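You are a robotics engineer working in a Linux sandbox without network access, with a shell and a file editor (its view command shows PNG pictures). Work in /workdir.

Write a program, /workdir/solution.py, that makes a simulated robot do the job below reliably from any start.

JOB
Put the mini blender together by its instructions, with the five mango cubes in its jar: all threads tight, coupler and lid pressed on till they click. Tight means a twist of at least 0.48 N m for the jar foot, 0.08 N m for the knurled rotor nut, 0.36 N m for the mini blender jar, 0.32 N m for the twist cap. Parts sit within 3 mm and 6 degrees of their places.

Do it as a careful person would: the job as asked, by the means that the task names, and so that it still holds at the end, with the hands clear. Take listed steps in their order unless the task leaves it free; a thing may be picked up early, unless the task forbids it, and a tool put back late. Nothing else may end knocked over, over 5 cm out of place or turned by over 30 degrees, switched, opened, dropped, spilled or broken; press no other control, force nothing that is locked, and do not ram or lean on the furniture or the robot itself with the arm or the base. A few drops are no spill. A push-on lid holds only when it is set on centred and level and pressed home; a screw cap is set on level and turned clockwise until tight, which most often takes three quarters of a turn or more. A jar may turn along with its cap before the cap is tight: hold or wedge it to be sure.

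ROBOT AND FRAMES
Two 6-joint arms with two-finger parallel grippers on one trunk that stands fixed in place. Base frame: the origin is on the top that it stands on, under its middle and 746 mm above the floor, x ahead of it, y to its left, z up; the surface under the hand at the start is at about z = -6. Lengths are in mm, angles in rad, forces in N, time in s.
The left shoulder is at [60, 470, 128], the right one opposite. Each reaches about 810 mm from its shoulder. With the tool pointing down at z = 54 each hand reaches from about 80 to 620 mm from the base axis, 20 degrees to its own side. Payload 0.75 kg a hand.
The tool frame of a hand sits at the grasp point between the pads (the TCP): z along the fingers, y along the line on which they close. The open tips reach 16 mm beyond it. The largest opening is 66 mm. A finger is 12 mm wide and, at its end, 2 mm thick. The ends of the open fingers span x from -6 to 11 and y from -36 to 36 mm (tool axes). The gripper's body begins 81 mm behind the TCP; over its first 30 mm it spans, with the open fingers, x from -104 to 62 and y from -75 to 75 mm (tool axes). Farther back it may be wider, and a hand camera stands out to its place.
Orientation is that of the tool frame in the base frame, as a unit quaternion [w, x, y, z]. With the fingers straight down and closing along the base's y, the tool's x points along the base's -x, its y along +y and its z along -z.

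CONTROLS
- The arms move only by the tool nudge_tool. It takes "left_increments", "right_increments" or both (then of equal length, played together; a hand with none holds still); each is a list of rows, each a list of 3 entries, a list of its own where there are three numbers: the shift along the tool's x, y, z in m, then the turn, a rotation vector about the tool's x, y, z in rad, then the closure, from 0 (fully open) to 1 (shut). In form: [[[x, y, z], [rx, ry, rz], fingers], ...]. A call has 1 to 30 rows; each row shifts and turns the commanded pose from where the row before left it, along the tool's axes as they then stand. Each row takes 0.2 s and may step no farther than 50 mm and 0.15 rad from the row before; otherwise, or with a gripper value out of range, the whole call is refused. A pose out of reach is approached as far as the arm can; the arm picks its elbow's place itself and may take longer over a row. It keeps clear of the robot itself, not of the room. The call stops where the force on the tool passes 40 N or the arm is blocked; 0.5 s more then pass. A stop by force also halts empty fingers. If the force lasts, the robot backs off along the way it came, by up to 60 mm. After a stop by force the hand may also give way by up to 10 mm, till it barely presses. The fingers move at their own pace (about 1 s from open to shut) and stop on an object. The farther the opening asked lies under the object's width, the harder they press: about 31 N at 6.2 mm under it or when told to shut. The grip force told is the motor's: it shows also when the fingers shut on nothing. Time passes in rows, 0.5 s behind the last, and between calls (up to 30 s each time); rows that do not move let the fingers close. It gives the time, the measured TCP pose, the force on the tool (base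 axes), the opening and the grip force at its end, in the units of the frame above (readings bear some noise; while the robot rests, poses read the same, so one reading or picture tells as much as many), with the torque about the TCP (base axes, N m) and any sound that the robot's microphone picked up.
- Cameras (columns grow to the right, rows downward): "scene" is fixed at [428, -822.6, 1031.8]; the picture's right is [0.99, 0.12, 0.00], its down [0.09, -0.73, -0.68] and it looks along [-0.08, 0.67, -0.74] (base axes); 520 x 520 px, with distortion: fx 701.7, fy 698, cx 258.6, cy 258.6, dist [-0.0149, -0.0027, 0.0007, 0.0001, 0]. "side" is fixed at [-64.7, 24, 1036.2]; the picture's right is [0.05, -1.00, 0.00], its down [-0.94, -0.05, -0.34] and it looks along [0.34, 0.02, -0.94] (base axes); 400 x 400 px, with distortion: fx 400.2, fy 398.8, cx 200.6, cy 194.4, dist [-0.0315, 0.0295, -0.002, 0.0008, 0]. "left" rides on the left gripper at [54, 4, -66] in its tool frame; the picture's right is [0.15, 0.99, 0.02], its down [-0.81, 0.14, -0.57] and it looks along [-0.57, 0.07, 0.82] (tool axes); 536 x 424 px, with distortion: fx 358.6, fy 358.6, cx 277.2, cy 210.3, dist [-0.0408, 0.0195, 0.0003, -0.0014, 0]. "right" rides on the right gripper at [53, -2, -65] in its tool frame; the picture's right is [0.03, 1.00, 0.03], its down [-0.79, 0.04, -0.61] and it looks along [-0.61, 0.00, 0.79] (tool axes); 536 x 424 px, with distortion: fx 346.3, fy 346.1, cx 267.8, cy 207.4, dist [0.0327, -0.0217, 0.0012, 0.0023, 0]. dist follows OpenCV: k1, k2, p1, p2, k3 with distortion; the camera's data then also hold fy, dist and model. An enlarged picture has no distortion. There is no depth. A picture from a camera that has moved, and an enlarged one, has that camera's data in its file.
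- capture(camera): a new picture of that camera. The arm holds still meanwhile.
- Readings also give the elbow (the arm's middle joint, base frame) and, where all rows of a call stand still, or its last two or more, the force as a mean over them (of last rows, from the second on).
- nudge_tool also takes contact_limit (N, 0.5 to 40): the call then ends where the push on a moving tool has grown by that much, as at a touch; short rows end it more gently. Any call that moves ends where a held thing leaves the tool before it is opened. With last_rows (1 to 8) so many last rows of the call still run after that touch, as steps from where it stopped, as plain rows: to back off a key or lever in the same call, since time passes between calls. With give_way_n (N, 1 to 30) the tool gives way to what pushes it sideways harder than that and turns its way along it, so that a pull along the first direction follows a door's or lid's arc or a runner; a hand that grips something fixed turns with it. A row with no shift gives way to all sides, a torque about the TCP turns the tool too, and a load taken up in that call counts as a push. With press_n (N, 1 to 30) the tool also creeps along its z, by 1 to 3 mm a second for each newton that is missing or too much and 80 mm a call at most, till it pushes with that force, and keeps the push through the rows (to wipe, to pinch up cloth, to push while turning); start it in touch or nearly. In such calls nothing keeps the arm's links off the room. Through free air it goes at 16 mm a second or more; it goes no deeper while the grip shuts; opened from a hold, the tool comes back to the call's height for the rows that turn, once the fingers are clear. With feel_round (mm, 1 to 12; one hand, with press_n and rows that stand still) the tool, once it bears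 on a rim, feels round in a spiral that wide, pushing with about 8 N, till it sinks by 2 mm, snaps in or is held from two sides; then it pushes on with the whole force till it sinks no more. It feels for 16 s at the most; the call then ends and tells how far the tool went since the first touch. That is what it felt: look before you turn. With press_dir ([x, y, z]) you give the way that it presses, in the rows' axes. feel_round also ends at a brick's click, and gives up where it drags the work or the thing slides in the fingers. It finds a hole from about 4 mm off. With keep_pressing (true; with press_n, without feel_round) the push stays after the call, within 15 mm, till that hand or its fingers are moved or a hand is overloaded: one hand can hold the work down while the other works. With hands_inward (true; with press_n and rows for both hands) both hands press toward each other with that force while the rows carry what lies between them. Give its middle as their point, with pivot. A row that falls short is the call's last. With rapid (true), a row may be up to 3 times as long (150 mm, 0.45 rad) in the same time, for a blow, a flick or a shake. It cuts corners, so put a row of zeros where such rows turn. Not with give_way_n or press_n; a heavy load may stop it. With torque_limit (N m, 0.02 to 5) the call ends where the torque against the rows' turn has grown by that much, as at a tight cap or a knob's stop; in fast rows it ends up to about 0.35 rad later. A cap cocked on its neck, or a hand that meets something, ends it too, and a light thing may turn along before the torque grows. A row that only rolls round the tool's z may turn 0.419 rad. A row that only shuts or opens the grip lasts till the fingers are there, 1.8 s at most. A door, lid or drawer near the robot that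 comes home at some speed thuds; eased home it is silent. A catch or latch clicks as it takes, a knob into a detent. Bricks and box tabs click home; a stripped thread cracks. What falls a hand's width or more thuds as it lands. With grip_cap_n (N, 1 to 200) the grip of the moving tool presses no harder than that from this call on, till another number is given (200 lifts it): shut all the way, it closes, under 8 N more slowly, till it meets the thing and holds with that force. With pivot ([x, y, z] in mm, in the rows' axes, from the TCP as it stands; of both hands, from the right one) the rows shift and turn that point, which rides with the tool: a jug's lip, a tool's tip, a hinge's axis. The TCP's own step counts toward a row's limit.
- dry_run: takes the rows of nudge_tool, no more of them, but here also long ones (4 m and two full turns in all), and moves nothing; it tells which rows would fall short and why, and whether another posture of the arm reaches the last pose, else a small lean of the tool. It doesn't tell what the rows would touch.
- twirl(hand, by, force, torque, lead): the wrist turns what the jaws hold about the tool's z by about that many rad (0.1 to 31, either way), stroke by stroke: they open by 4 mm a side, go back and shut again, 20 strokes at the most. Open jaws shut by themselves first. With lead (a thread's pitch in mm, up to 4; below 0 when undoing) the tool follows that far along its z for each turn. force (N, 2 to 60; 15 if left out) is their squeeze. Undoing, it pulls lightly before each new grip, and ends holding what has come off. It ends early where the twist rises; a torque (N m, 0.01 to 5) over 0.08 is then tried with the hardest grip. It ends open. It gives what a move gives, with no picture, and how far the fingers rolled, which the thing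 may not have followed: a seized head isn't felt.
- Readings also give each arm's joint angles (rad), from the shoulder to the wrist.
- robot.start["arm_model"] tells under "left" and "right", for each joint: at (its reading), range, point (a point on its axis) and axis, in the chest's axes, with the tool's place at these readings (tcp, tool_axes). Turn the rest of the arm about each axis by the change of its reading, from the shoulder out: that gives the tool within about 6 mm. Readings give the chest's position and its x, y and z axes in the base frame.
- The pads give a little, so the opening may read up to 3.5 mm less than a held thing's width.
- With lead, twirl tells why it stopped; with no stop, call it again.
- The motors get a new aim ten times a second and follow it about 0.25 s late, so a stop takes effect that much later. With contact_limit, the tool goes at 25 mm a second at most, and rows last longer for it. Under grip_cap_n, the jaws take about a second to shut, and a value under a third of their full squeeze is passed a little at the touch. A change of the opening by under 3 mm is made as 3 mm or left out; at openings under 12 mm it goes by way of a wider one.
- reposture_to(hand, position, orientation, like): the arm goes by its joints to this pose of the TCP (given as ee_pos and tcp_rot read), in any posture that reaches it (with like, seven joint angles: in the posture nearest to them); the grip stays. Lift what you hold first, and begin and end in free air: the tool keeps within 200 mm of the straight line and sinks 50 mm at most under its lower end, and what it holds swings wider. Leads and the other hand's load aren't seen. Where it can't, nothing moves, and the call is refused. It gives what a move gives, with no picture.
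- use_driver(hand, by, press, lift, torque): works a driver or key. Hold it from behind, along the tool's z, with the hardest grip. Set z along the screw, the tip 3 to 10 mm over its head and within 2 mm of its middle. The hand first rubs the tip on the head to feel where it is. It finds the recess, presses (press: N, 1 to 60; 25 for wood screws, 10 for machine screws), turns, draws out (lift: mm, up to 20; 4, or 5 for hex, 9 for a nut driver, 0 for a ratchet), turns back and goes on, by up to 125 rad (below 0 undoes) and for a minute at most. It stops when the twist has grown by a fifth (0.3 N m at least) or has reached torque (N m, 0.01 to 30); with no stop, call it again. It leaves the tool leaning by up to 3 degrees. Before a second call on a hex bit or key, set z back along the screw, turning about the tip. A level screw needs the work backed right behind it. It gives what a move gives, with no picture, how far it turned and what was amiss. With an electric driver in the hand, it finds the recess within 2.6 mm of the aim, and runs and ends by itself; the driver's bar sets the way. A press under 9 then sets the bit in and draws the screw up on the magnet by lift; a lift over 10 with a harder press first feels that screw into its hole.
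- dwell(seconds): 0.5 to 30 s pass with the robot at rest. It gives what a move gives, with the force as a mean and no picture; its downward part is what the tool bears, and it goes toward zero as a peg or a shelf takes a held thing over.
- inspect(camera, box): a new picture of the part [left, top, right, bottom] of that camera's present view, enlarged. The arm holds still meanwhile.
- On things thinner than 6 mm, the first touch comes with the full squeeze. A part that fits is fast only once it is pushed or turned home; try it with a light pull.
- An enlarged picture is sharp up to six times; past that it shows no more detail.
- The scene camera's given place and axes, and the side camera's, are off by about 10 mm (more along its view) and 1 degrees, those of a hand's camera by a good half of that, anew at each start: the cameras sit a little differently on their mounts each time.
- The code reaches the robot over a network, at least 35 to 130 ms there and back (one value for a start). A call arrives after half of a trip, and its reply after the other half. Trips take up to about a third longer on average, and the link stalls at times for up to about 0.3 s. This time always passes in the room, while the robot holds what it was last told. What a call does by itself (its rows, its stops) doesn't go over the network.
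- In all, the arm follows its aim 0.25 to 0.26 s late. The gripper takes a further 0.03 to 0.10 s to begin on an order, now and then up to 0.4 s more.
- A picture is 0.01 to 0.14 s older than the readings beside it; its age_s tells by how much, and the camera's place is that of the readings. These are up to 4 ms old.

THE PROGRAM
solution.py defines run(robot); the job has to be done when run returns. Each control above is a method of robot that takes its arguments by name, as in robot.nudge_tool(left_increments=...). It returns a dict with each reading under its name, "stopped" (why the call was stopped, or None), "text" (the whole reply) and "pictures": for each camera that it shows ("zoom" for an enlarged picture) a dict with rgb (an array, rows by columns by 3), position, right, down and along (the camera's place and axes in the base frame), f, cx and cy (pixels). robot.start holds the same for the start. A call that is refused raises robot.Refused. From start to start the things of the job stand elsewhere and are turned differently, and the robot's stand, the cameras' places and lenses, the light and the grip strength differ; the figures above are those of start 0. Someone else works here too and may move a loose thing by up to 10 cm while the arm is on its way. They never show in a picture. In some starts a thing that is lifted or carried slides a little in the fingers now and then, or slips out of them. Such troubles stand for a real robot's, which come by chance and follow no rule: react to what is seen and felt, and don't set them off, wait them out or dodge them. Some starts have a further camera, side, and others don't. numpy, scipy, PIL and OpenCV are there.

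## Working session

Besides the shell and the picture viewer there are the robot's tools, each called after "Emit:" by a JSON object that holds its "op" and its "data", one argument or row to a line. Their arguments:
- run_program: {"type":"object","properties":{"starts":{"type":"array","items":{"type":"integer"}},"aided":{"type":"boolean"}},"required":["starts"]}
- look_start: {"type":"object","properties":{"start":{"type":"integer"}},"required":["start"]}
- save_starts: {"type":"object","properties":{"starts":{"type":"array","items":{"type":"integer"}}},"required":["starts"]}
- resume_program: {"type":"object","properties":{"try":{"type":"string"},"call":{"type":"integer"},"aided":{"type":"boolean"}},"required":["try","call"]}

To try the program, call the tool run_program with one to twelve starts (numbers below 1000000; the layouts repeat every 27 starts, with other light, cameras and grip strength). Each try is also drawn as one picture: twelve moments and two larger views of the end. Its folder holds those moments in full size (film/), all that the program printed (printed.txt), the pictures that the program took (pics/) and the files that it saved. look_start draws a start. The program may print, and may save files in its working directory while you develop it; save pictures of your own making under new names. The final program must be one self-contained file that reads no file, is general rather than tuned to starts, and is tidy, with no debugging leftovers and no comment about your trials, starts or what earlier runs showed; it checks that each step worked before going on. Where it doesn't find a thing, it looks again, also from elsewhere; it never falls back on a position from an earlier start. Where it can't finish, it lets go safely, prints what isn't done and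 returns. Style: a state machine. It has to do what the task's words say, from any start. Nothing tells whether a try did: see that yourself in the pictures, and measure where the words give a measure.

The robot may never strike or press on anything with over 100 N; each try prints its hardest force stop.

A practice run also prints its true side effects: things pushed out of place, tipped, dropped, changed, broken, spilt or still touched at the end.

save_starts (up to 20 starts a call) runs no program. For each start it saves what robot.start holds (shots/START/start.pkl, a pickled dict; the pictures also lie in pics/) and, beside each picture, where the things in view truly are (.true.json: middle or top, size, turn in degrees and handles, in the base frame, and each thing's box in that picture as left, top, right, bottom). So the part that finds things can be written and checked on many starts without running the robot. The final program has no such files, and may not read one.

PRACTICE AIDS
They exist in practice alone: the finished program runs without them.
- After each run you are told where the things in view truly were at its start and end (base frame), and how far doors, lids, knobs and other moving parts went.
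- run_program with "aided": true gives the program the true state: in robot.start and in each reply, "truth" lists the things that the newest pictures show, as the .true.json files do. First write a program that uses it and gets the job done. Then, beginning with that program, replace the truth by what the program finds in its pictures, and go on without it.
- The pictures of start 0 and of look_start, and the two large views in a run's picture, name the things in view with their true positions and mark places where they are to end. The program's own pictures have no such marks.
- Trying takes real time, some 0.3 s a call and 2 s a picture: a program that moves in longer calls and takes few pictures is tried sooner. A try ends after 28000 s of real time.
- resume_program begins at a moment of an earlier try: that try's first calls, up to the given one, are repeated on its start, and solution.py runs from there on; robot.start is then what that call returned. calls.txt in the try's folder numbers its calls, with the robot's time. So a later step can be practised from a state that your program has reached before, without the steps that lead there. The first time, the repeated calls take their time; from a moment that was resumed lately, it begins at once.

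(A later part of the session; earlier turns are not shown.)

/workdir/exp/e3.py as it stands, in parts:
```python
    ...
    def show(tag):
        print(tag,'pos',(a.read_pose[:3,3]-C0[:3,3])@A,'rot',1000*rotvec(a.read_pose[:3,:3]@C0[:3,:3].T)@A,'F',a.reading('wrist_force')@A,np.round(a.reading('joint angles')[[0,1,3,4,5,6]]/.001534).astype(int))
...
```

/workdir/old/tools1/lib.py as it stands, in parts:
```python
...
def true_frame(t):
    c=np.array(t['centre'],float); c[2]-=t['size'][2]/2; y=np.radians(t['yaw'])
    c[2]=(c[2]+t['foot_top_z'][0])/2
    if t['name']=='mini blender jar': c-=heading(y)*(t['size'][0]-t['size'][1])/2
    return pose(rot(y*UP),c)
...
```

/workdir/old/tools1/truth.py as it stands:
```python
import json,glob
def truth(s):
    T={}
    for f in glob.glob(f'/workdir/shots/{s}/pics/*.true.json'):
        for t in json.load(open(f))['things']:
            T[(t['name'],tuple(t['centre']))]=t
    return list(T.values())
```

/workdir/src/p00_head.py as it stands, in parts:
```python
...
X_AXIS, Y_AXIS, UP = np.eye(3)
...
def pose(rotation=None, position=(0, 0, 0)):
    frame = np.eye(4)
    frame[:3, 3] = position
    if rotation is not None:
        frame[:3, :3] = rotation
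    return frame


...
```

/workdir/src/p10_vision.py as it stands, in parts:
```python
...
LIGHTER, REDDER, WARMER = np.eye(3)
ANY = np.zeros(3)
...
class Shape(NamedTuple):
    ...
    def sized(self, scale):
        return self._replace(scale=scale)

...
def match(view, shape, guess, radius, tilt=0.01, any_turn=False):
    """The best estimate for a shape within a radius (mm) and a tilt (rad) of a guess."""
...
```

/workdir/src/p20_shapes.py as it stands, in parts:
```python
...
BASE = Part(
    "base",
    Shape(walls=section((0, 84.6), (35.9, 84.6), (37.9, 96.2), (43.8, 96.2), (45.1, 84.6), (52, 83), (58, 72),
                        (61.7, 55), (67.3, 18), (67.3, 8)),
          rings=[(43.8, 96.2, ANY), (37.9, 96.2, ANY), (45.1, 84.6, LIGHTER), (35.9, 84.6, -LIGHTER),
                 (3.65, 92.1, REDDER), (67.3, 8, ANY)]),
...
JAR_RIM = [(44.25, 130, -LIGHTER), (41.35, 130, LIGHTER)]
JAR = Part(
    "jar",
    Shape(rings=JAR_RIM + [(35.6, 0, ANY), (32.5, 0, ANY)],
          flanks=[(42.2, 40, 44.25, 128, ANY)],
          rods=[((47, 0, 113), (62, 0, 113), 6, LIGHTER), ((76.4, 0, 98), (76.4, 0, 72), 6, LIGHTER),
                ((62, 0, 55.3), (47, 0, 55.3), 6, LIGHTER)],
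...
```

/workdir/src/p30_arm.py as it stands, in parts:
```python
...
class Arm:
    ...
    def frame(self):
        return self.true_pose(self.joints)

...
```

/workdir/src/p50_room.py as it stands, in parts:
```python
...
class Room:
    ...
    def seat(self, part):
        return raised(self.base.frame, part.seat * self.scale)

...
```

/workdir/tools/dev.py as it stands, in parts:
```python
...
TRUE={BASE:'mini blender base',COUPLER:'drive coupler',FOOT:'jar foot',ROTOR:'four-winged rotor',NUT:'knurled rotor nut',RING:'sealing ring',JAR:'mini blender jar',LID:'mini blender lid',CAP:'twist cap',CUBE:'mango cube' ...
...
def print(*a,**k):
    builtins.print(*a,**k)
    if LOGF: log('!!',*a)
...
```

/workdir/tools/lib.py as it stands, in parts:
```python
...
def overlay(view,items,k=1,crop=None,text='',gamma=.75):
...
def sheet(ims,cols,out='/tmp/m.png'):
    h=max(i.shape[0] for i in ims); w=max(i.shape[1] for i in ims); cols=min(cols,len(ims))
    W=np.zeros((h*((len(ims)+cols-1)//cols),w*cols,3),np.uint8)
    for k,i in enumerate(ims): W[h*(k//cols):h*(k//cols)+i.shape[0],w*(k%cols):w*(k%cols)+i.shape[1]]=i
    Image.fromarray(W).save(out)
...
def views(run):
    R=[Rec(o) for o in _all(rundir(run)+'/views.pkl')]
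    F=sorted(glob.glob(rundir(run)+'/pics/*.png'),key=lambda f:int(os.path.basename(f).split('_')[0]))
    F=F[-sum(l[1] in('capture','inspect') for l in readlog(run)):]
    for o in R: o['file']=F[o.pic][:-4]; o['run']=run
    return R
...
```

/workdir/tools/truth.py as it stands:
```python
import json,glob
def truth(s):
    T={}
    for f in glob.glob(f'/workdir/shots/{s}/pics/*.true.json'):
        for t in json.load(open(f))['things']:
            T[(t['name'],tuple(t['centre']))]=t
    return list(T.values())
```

```bash
cd /workdir && cat > tools/show.sh <<'E'
#!/bin/bash
# show.sh run [from [to]] : the dev log without travel/face lines
awk -v a=${2:-0} -v b=${3:-99999} '{n=substr($1,2)+0; if(!($0~/^\[[0-9]+\]/) || (n>=a && n<=b)) print}' /workdir/runs/$1/dev.txt | grep -v -e '\] travel' -e '\] face' -e 'go_on' | sed -E 's/ +/ /g; s/\[ /[/g; s/ \]/]/g; s/\. / /g; s/\.\]/]/g; s/ real [0-9]+s cpu [0-9]+s//; s/\.0,/,/; s/\.0\]/]/'
E
chmod +x tools/show.sh; tools/show.sh 047_start1
```

```text
[137] == jar foot:pick sim 0s
[137] plan jar foot left lean 0.4 merit 1.69
[141] take jar foot at [434 265.7 2.9] off [-2 -2.3 3.9]
[145] miss [0.86 -1.21 1.65]
[146] gripped 58.1 59.2 0.1 [0.53 -1.44 1.51]
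[147] == jar foot:place sim 272s
[150] unseen left stack 0.0
[152] measure jar foot rel [-1.1 1.9 26.4] tilt [0.2 -0.1] | moved [0.1 -0.1 -0.5] own [0.1 -0.1 0.1](0.88) -- other [-0.9 0.3 -1](0.77) [-0.8 0.3 -1](0.83) TRUE [-1 1 24.5] yaw 15 tilt 0 base yaw 100 tilt 0 [315, 88]
[158] unseen left stack 0.0
[160] measure jar foot rel [-0.1 -1 13.7] tilt [0.3 -0] | moved [0.2 -0.4 -0.1] own [0.1 -0.2 0.2](0.85) -- other [-0.6 0.4 -1.3](0.80) [-0.6 0.3 -1.2](0.91) TRUE [0 -2 11.5] yaw 15 tilt 0 base yaw 100 tilt 0 [315, 88]
[173] unseen left stack 0.0
[175] measure jar foot rel [0.8 -0.3 14.8] tilt [0.1 -0.1] | moved [-0 0.3 0] own [-0 -0.1 0.2](0.87) -- other [-0.9 0.2 -1.2](0.81) [-0.8 0.2 -1.2](0.90) TRUE [1 -1 12.5] yaw 15 tilt 0 base yaw 100 tilt 0 [315, 88]
[188] unseen left stack 0.0
[190] measure jar foot rel [0.9 -1.4 15.8] tilt [-0.2 0.1] | moved [-0.2 -0.2 0.6] own [-0 0 -0.1](0.85) -- other [-0.3 -0.4 0.1](0.82) [0 0.2 -0.4](0.90) TRUE [0 -3 14.5] yaw 15 tilt 0 base yaw 100 tilt 0 [315, 88]
[196] unseen left stack 0.0
[198] measure jar foot rel [-0.4 0.2 14.1] tilt [-0 -0.1] | moved [0.3 0.3 -0.9] own [0.1 -0.1 0.2](0.86) -- other [-1 -0.2 -1](0.80) [-0.9 -0.1 -0.9](0.90) TRUE [-1 0 11.5] yaw 15 tilt 0 base yaw 100 tilt 0 [315, 88]
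[199] lower 11.4 reached 8.9 [0.63 -0.36] [5.2 -9.9 1.2] TRUE [-1 0 6.5] yaw 15 tilt 0 base yaw 100 tilt 0 [315, 88]
[200] lower 6.4 reached 6.1 [0.44 -0.41] [2.4 -3.8 1.8] TRUE [-1 0 4] yaw 15 tilt 0 base yaw 100 tilt 0 [315, 88]
[201] lower 1.4 reached 3.7 [-0.06 0.07] [5.6 -9.5 8.3] TRUE [0 0 0.5] yaw 15 tilt 0 base yaw 100 tilt 0 [315, 88]
[202] lower -3.6 reached 3.7 [-0.38 0.1] [5.2 -11.1 15.9] TRUE [0 0 0.5] yaw 15 tilt 0 base yaw 100 tilt 0 [315, 88]
[202] == jar foot:screw sim 321s
[204] >> nudge_tool stopped in row 21 (left hand): the torque grew by the amount asked; the commanded pose is now the measured one 
[204] stroke 79 stopped in row 21 (left hand): the torque grew by the amount asked; the commanded pose is now the measured one turned 81 M [-0.25 -0.02 -0.11] F [0.2 1.7 -2.8] 60.2 [-2.67 1.19 3.03] TRUE [0 0 -0.5] yaw -65 tilt 0 base yaw 98 tilt 0 [314, 89]
[206] >> nudge_tool stopped in row 7 (left hand): the torque grew by the amount asked; the commanded pose is now the measured one 
[206] stroke 80 stopped in row 7 (left hand): the torque grew by the amount asked; the commanded pose is now the measured one turned 83 M [-0.11 0.05 -0.06] F [1.3 0.2 -2.6] 60.2 [-3.74 1.72 3.29] TRUE [0 0 -0.5] yaw -67 tilt 0 base yaw 97 tilt 0 [313, 90]
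[207] == jar foot:check sim 334s
[212] unseen left stack 0.0
[214] measure jar foot rel [0.6 1.1 1.7] tilt [-0.1 0.1] | moved [2.2 0.4 -1.1] own [0.1 -0 0.1](0.88) -- other [-0.9 0.8 -1.2](0.84) [-0.9 0.7 -1.1](0.97) TRUE [0 0 -0.5] yaw -67 tilt 0 base yaw 97 tilt 0 [313, 90]
[214] == rotor:find sim 341s
[218] located rotor at [279.8 392.2 0.3] off [-2.2 -2.8 1.1]
[218] == rotor:pick sim 355s
[218] plan rotor left lean 0.0 merit 0.22
[222] take rotor at [279.9 392.1 0.4] off [-2.1 -2.9 1.2]
[225] miss [1.38 -0.3 1.1]
[226] gripped 15.6 17.2 28.2 [1.67 -0.59 1.98]
[227] == rotor:place sim 368s
[232] measure rotor rel [0.8 0.8 41.9] tilt [-0.6 -1.4] | moved [0.4 1.4 0.2] own [-0.3 0 0.4](0.82) [-0 -0.1 0.6](0.85) other [3.1 5.9 -3](0.83) [0.5 0.2 -1](0.82) TRUE [0 0 43] yaw -96 tilt 0 base yaw 97 tilt 0 [313, 90]
[247] measure rotor rel [0.2 -0.8 27.1] tilt [0.4 0.7] | moved [0.1 -0.2 0.3] own [-0.2 -0.4 0.5](0.74) [-0 -0 0.2](0.88) other [0.3 0.6 -1.4](0.81) [0.2 0.3 -1.3](0.81) TRUE [0 -1 28.5] yaw -93 tilt 2 base yaw 97 tilt 0 [313, 90]
[262] measure rotor rel [0.6 -0.4 24.6] tilt [-0.5 -0.1] | moved [0.2 0.2 -0.6] own [-0.2 0 -0.1](0.67) [0.1 -0.1 0.2](0.88) other [0.6 0.4 -1.5](0.83) [0.3 0.2 -1.5](0.81) TRUE [1 -1 26.5] yaw -91 tilt 0 base yaw 97 tilt 0 [313, 90]
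[263] lower 25.0 reached 22.2 [-0.45 -0.02] [-0.6 1.1 2] TRUE [0 -1 24] yaw -91 tilt 1 base yaw 97 tilt 0 [313, 90]
[264] lower 20.0 reached 18.6 [-0.65 0.23] [1.3 -1.2 3.8] TRUE [0 -1 21] yaw -91 tilt 1 base yaw 97 tilt 0 [313, 90]
[265] lower 15.0 reached 13.1 [-0.72 0.07] [0.8 -1.4 3.8] TRUE [1 -1 16] yaw -91 tilt 1 base yaw 97 tilt 0 [313, 90]
[266] lower 10.0 reached 8.6 [-0.71 0.1] [1.3 -1.5 3.6] TRUE [1 -1 11] yaw -91 tilt 1 base yaw 97 tilt 0 [313, 90]
[267] lower 5.0 reached 3.8 [-0.78 0.23] [1.2 -1.1 3.9] TRUE [1 -1 6] yaw -91 tilt 1 base yaw 97 tilt 0 [313, 90]
[268] lower 0.0 reached -1.7 [-0.75 0.07] [0.8 -1.3 3.9] TRUE [0 -1 1] yaw -91 tilt 1 base yaw 97 tilt 0 [313, 90]
[269] lower -5.0 reached -3.1 [-0.83 -0.03] [1.9 -1.6 13.7] TRUE [0 -1 -0] yaw -91 tilt 0 base yaw 97 tilt 0 [313, 90]
[269] == rotor:lay sim 411s
[269] == rotor:check sim 411s
[276] measure rotor rel [0.6 -0 -2.1] tilt [-0.4 -0.7] | moved [-0.3 -0.1 -2.1] own [-0.2 -0 0.1](0.90) [0.1 -0 0.2](0.95) other [2 3.4 -3.1](0.80) [0.4 0.3 -1.5](0.83) TRUE [0 -1 -0] yaw -93 tilt 0 base yaw 97 tilt 0 [313, 90]
[276] == rotor nut:find sim 416s
[280] located rotor nut at [336.3 -234.1 7] off [-3.7 -2.1 0]
[280] == rotor nut:pick sim 430s
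[280] plan rotor nut right lean 0.6 merit 1.28
[285] take rotor nut at [338.1 -233.5 7.4] off [-1.9 -1.5 0.4]
[289] miss [-0.56 0.25 -1.69]
[290] gripped 17.3 18.0 28.7 [-1 0.48 -0.8]
[291] == rotor nut:place sim 455s
[297] measure rotor nut rel [3.8 -2.4 22.3] tilt [-2.4 3.3] | moved [1.5 -1.4 0.6] own [-0.4 0.8 -0.7](0.81) [-0 0 0.1](0.77) other [7.9 -2.2 -2.3](1.00) [1.9 -0.2 0.3](0.71) TRUE [4 -3 23.8] yaw -75 tilt 4 base yaw 97 tilt 0 [313, 90]
[305] measure rotor nut rel [0.1 0.9 13.1] tilt [1.4 -1.6] | moved [-0.4 0.3 -0.2] own [-0.9 1 -0.7](0.81) [-0.1 0 -0](0.78) other [8.1 -2.1 -2.7](0.96) [2.1 0.1 0.5](0.72) TRUE [1 0 14.3] yaw -78 tilt 3 base yaw 97 tilt 0 [313, 90]
[320] measure rotor nut rel [-0.2 0 11.9] tilt [-1.4 1.6] | moved [-0.1 0.2 -0.5] own [-0.8 1.1 -0.7](0.80) [-0.1 0 -0](0.80) other [7.9 -2.1 -2.5](0.95) [2 -0.1 0.6](0.71) TRUE [0 1 13.3] yaw -78 tilt 2 base yaw 97 tilt 0 [313, 89]
[321] lower 6.3 reached 3.5 [1.04 -1.08] [15 19.9 3.8] TRUE [0 -1 5.3] yaw -78 tilt 0 base yaw 97 tilt 0 [313, 90]
[322] lower 1.3 reached 3.4 [1.13 -1.14] [12.6 16 5] TRUE [0 -1 5.3] yaw -78 tilt 0 base yaw 97 tilt 0 [313, 90]
[322] == rotor nut:screw sim 490s
[325] stroke 43 None turned 125 M [0.18 -0.15 0.13] F [-0.1 -7.9 10.5] 17.0 [1.76 1.45 4.09] TRUE [0 0 4.3] yaw 158 tilt 0 base yaw 97 tilt 0 [313, 89]
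[325] == rotor nut:regrip sim 502s
[332] measure rotor nut rel [0.8 -0.4 2.8] tilt [0.1 1] | moved [1.3 -0.6 1.4] own [0.8 0.2 -0.2](0.80) [-0.2 -0 0.5](0.78) other [2.2 -2.5 -3.9](0.84) [-0.5 -1.2 -2.1](0.73) TRUE [0 0 4.3] yaw 158 tilt 0 base yaw 97 tilt 0 [313, 89]
[332] plan turn rotor nut left lean 0.0 grip 18.2 merit 5.759586531581287
[336] take rotor nut at [311 87.1 130.8] off [-2 -1.9 4.8]
[346] miss [-0.18 -0.08 0.06]
[347] gripped 17.3 18.0 27.9 [-0.08 -0.08 0.36]
[347] == rotor nut:screw sim 535s
[351] stroke 66 None turned 455 M [0.14 0.12 0] F [6.9 -11.9 7.8] 17.0 [-1.73 -1.48 -0.93] TRUE [0 1 3.8] yaw -159 tilt 0 base yaw 97 tilt 0 [313, 89]
[351] == rotor nut:regrip sim 555s
[358] measure rotor nut rel [-0.1 0.3 1.9] tilt [0.6 -0.6] | moved [-0.5 0.4 0.9] own [-0.3 0.1 -0](0.89) [0.1 0 -0.2](0.97) other [2.7 3.2 -3.5](0.89) [1 0.1 -1.9](0.80) TRUE [0 0 3.8] yaw -159 tilt 0 base yaw 97 tilt 0 [313, 90]
[358] plan turn rotor nut left lean 0.0 grip 18.2 merit 5.8468529941810035
[362] take rotor nut at [310.8 87.6 128.4] off [-2.2 -2.4 2.9]
[365] miss [-0.05 -0.31 0.3]
[366] gripped 17.3 18.0 28.1 [0.19 -0.16 1.36]
[366] == rotor nut:screw sim 584s
[370] stroke 66 None turned 785 M [-0.04 -0.34 0.01] F [2.6 -4.3 1.6] 16.7 [0.02 0.1 -2.14] TRUE [0 1 3.3] yaw -112 tilt 0 base yaw 97 tilt 0 [313, 89]
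[370] == rotor nut:regrip sim 602s
[377] measure rotor nut rel [0.1 -0.3 1.2] tilt [-0.5 1.2] | moved [0.3 -0.4 3.1] own [0.5 -0.6 2](0.90) [-0.1 0 0.1](0.98) other [-0.3 -1.2 -0.9](0.85) [0.7 0.2 -1.6](0.79) TRUE [0 0 3.3] yaw -113 tilt 0 base yaw 97 tilt 0 [313, 89]
[377] plan turn rotor nut left lean 0.0 grip 18.2 merit 5.8468529941810035
[381] take rotor nut at [310.6 87.3 127.5] off [-2.4 -1.7 2.5]
[385] miss [1.52 -0.14 1.39]
[386] gripped 17.3 18.0 28.2 [0.24 -0.84 1.89]
[386] == rotor nut:screw sim 632s
[390] stroke 66 None turned 1114 M [-0.17 -0.17 0.02] F [2.9 -5.6 1.7] 16.7 [-0.65 0.68 -2.27] TRUE [0 0 2.3] yaw -66 tilt 0 base yaw 97 tilt 0 [313, 90]
[390] == rotor nut:regrip sim 653s
[397] measure rotor nut rel [0.1 -0 0.5] tilt [-0.6 0.6] | moved [0.9 -0.6 2.6] own [0.4 -0.6 1.6](0.95) [-0.1 0.1 0.1](0.97) other [1.8 3.5 -3.2](0.91) [0.6 0.1 -1.5](0.77) TRUE [0 0 2.3] yaw -66 tilt 0 base yaw 97 tilt 0 [313, 90]
[397] plan turn rotor nut left lean 0.0 grip 18.2 merit 5.8468529941810035
[401] take rotor nut at [310.8 87.4 126.9] off [-2.2 -2.6 2.9]
[405] miss [0.16 0.02 -0.26]
[406] gripped 17.3 18.0 28.3 [0.4 -0.61 2.22]
[406] == rotor nut:screw sim 682s
[410] stroke 66 None turned 1444 M [0.14 -0.08 0.01] F [7.3 -9.7 8.1] 16.7 [-0.8 0.4 -4.64] TRUE [0 0 1.3] yaw -22 tilt 0 base yaw 97 tilt 0 [313, 90]
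[410] == rotor nut:regrip sim 702s
[417] measure rotor nut rel [-0 -0.1 -0.5] tilt [-0.2 0.5] | moved [0.6 -0.5 4.3] own [0.4 -0.4 1.5](0.94) [0 0 0.1](0.95) other [0.3 -0.3 -1.3](0.83) [0.7 0.2 -1.6](0.78) TRUE [0 0 1.3] yaw -22 tilt 0 base yaw 97 tilt 0 [313, 90]
[417] plan turn rotor nut left lean 0.0 grip 18.2 merit 5.8468529941810035
[421] take rotor nut at [310.9 87.6 126] off [-2.1 -2.4 3]
[426] miss [0.01 1.2 -0.65]
[427] gripped 17.3 18.0 27.9 [-0.35 1.11 0.43]
[427] == rotor nut:screw sim 732s
[431] stroke 66 None turned 1774 M [0.08 -0.14 0.03] F [5.1 -7.9 6.4] 16.7 [-0.35 0.08 -4.64] TRUE [0 0 0.3] yaw 22 tilt 0 base yaw 97 tilt 0 [313, 90]
[431] == rotor nut:regrip sim 749s
[438] measure rotor nut rel [0 -0.1 -1.4] tilt [-0.1 0.7] | moved [0.5 -0 3.1] own [0.4 -0.3 1.5](0.96) [-0 0 0.1](0.94) other [-0.2 -1.6 -0.5](0.80) [0.6 -0 -1.4](0.76) TRUE [0 0 0.3] yaw 22 tilt 0 base yaw 97 tilt 0 [313, 90]
[438] plan turn rotor nut left lean 0.0 grip 18.2 merit 5.8468529941810035
[442] take rotor nut at [310.8 87.6 124.7] off [-2.2 -2.4 2.7]
[446] miss [-0.63 0.1 3.64]
[447] gripped 17.3 18.0 27.8 [0.18 0.07 3.74]
[447] == rotor nut:screw sim 778s
[450] >> nudge_tool stopped in row 12 (left hand): the torque grew by the amount asked; the commanded pose is now the measured one 
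[450] stroke 66 stopped in row 12 (left hand): the torque grew by the amount asked; the commanded pose is now the measured one turned 1977 M [-0.21 -0.01 -0.09] F [-0.6 2.1 0.7] 16.7 [-0.05 -0.56 -4.54] TRUE [0 0 0.3] yaw -163 tilt 0 base yaw 97 tilt 0 [313, 90]
[452] >> nudge_tool stopped in row 8 (left hand): the torque grew by the amount asked; the commanded pose is now the measured one 
[452] stroke 40 stopped in row 8 (left hand): the torque grew by the amount asked; the commanded pose is now the measured one turned 1983 M [-0.19 0.01 -0.01] F [-1.9 2.1 0] 16.7 [-0.02 -0.55 -4.57] TRUE [0 0 0.3] yaw -168 tilt 0 base yaw 97 tilt 0 [313, 90]
[453] == rotor nut:check sim 796s
[460] measure rotor nut rel [-0.3 -0 -1.9] tilt [1.1 -0.4] | moved [-0.2 0.1 2.9] own [0.1 0.3 0.7](0.87) [-0 0.1 0.2](0.95) other [-0.1 -0.6 -0.9](0.82) [0.5 0.6 -1.6](0.79) TRUE [0 0 0.3] yaw -168 tilt 0 base yaw 97 tilt 0 [313, 90]
[460] == sealing ring:find sim 801s
[464] located sealing ring at [426.3 390.8 23.7] off [-2.7 -2.2 1.7]
[464] == sealing ring:pick sim 815s
[464] plan sealing ring left lean 0.0 merit 0.28
[469] take sealing ring at [426.6 390.3 23.7] off [-2.4 -2.7 1.7]
[473] miss [0.35 0.29 1.39]
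[474] gripped 5.8 6.0 28.0 [0.45 0.5 2.54]
[475] == sealing ring:place sim 833s
[480] measure sealing ring rel [-3.7 -0 38.8] tilt [-0.8 0.5] | moved [-0.1 -0.8 0.5] own [0.4 0.5 3.1](0.88) [-0.3 -0.2 -0.6](0.80) other [0.2 -0.3 -1.3](0.90) [0.4 0.2 -1](0.68) TRUE [-4 -1 40] yaw 69 tilt 1 base yaw 97 tilt 0 [313, 90]
[490] measure sealing ring rel [0.8 0 21] tilt [0.2 0.1] | moved [0.3 -0.4 0.2] own [0.9 -0.1 1.6](0.83) [-0.7 -0.2 -0.9](0.86) other [0.7 1.9 -2.1](0.89) [0.3 0.1 -0.5](0.65) TRUE [0 0 22] yaw 69 tilt 0 base yaw 97 tilt 0 [313, 90]
[491] lower 17 reached 18.3 [-0.13 0.16] [7.3 -8.4 2.2] TRUE [0 0 19] yaw 69 tilt 0 base yaw 97 tilt 0 [313, 90]
[491] == sealing ring:lay sim 853s
[491] == sealing ring:check sim 853s
[498] measure sealing ring rel [0.1 -0 -1.5] tilt [0.7 -1.1] | moved [0.5 0.2 -0.8] own [0.5 0.2 1](0.70) [-0.3 -0.1 -0.1](0.79) other [-2 -3 -0.4](0.83) [-0 0.3 -1.2](0.67) TRUE [0 0 -0] yaw 68 tilt 0 base yaw 97 tilt 0 [313, 90]
[498] == jar:find sim 858s
[502] located jar at [459.5 -203.2 -1.7] off [-3.9 -4.4 -0.5]
[502] == jar:pick sim 875s
[502] plan jar right lean 0.7 merit 0.09
[507] take jar at [460.1 -201.7 -1.7] off [-3.2 -2.8 -0.4]
[511] miss [-1.14 -1.19 -0.6]
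[512] gripped 48.6 41.3 0.1 [-3.11 -4.52 -5.48]
[513] == jar:place sim 908s
[518] measure jar rel [5.8 2.5 27.7] tilt [-0.9 1.7] | moved [1.9 -2.9 -3.1] own [-0.8 -2.4 -2](0.44) -- other [2 7.3 5.1](0.49) [3.8 5.9 2.9](0.59) TRUE [-1.1 8 21.3] yaw -126 tilt 1 base yaw 97 tilt 0 [313, 90]
[532] unseen left stack 0.53
[532] measure jar rel [3.9 3.6 12.2] tilt [0.6 -1.2] | moved [-0.4 3.1 -3.6] own [1 0.7 0.3](0.48) -- other [-6 -0.3 0.4](0.39) -- TRUE [-1.5 2.9 8.3] yaw -121 tilt 3 base yaw 97 tilt 0 [313, 90]
[532] !! jar, place: it is not seen over its seat
[532] == jar:recover sim 929s
```

View /workdir/runs/047_start1/film.png

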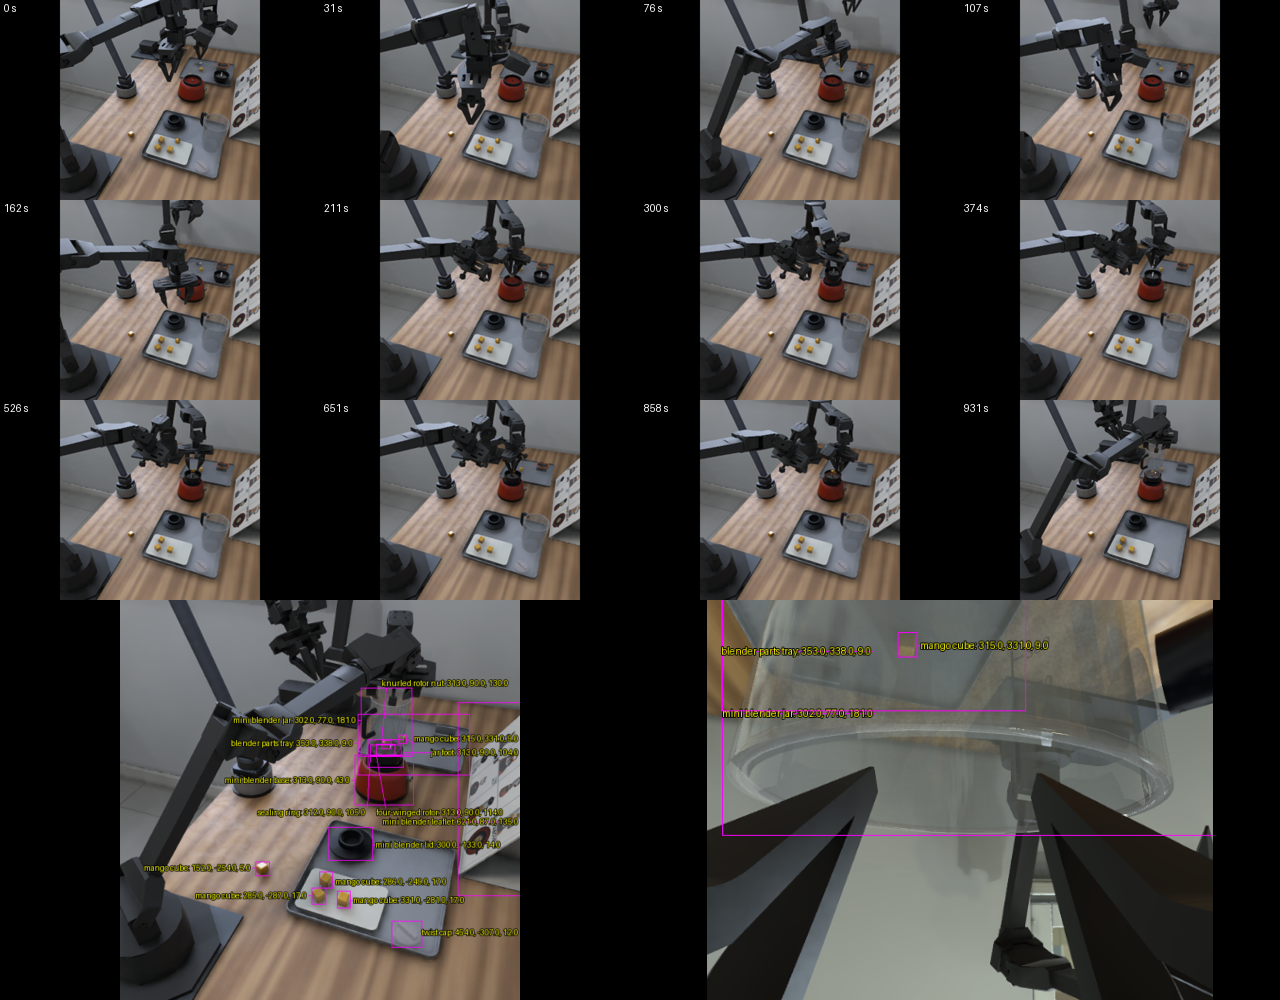

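```bash
cd /workdir && cat > tools/see.py <<'E'
# see.py run from to [cols] [size]: overlays of the looks (green found, cyan guess)
exec(open('/workdir/tools/lib.py').read())
r,a,b=sys.argv[1],int(sys.argv[2]),int(sys.argv[3]); cols=int(sys.argv[4]) if len(sys.argv)>4 else 4; size=int(sys.argv[5]) if len(sys.argv)>5 else 400
ims=[]
for o in views(r):
    if a<=o.n<=b:
        v=o.view; k=1
        im=overlay(v,[] if o.kind=='scan' else [(o.sh,o.found.frame)],k=k)
        im=cv2.resize(im,None,fx=size/im.shape[1],fy=size/im.shape[1],interpolation=cv2.INTER_AREA)
        cv2.putText(im,f"{o.n} {o.hand} {getattr(o.kind,'name',o.kind)} {o.found.support if o.found else 0:.2f}",(2,12),0,.45,(255,255,0)); ims.append(im)
sheet(ims,cols)
E
python3 tools/see.py 047_start1 513 532 3 530
```

```text
(no output)
```

View /tmp/m.png

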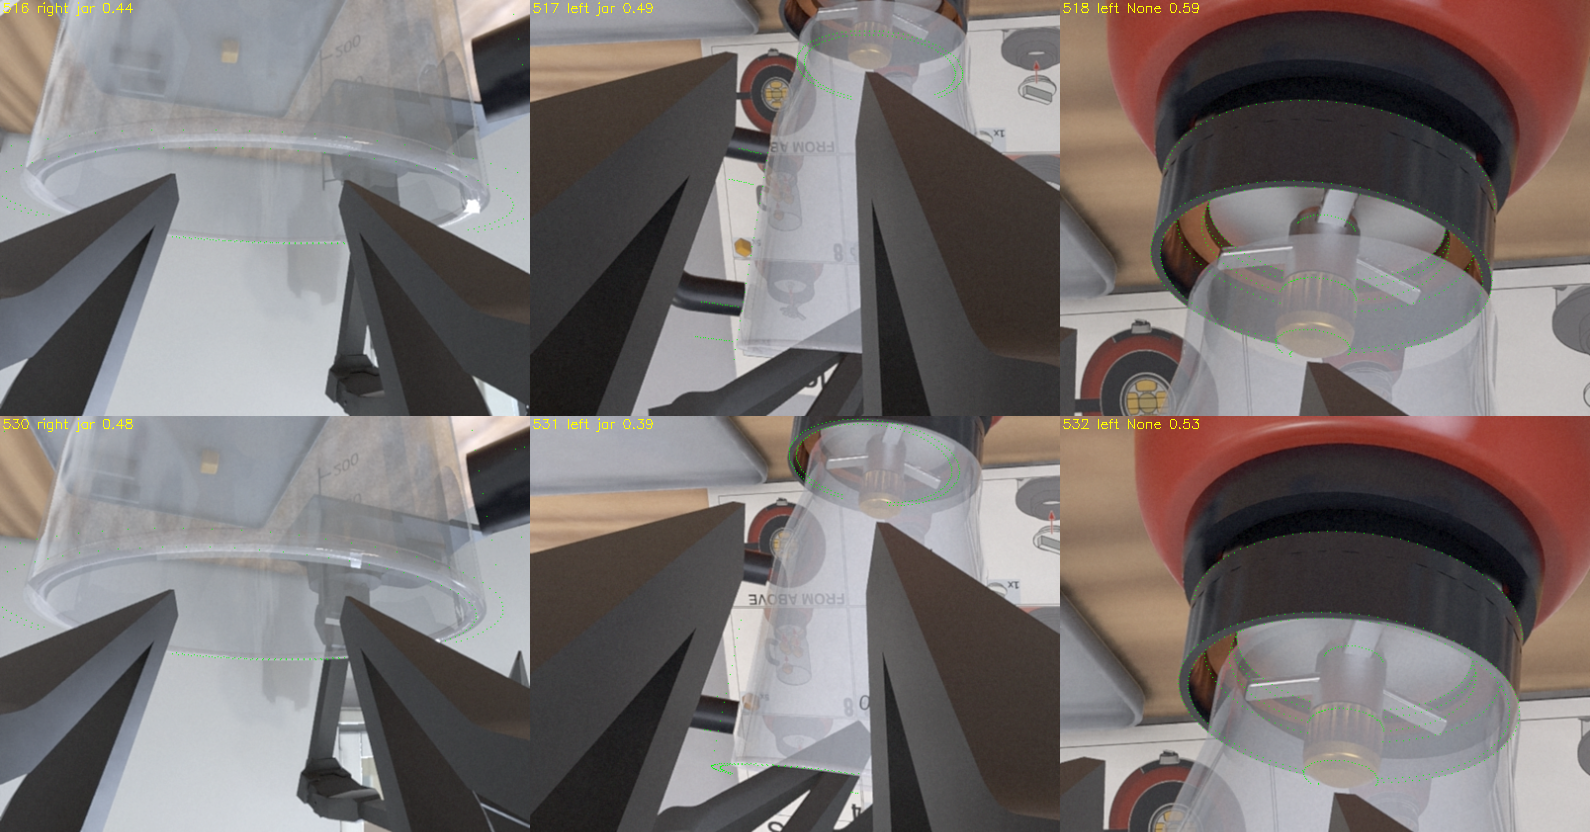

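```bash
cd /workdir && cat > /tmp/a.py <<'E'
exec(open('/workdir/tools/lib.py').read())
V={o.n:o for o in views('047_start1')}
ims=[]
for n,ns in ((518,518),(517,518)):
    o=V[n]; seat=V[ns].found.frame
    rel=(true_frame(o.truth[TRUE[JAR]])-true_frame(o.truth[TRUE[BASE]]))[:3,3]-JAR.seat*o.scale*UP
    F=pose(true_frame(o.truth[TRUE[JAR]])[:3,:3],seat[:3,3]+rel)
    sh=JAR.shape._replace(rings=JAR_RIM+[(35.6,0,-LIGHTER),(32.5,0,LIGHTER)],flanks=JAR.shape.flanks+[(35.6,1,35.6,10,ANY),(36.5,14,41.5,30,ANY)]).sized(o.scale)
    e=match(o.view,sh,F,3,.03); print(e.place-F[:3,3],e.support,np.degrees(e.frame[:2,2]))
    v=o.view
    ims.append(overlay(v,[(sh,e.frame)],k=1.5,gamma=1.3))
sheet(ims,2)
E
python3 /tmp/a.py
```

```text
[ 0.3  -0.93 -1.27] 0.46392982138602634 [-0.07  0.78]
[-1.2  -0.27  0.47] 0.4623797944141912 [-1.4   1.25]
```

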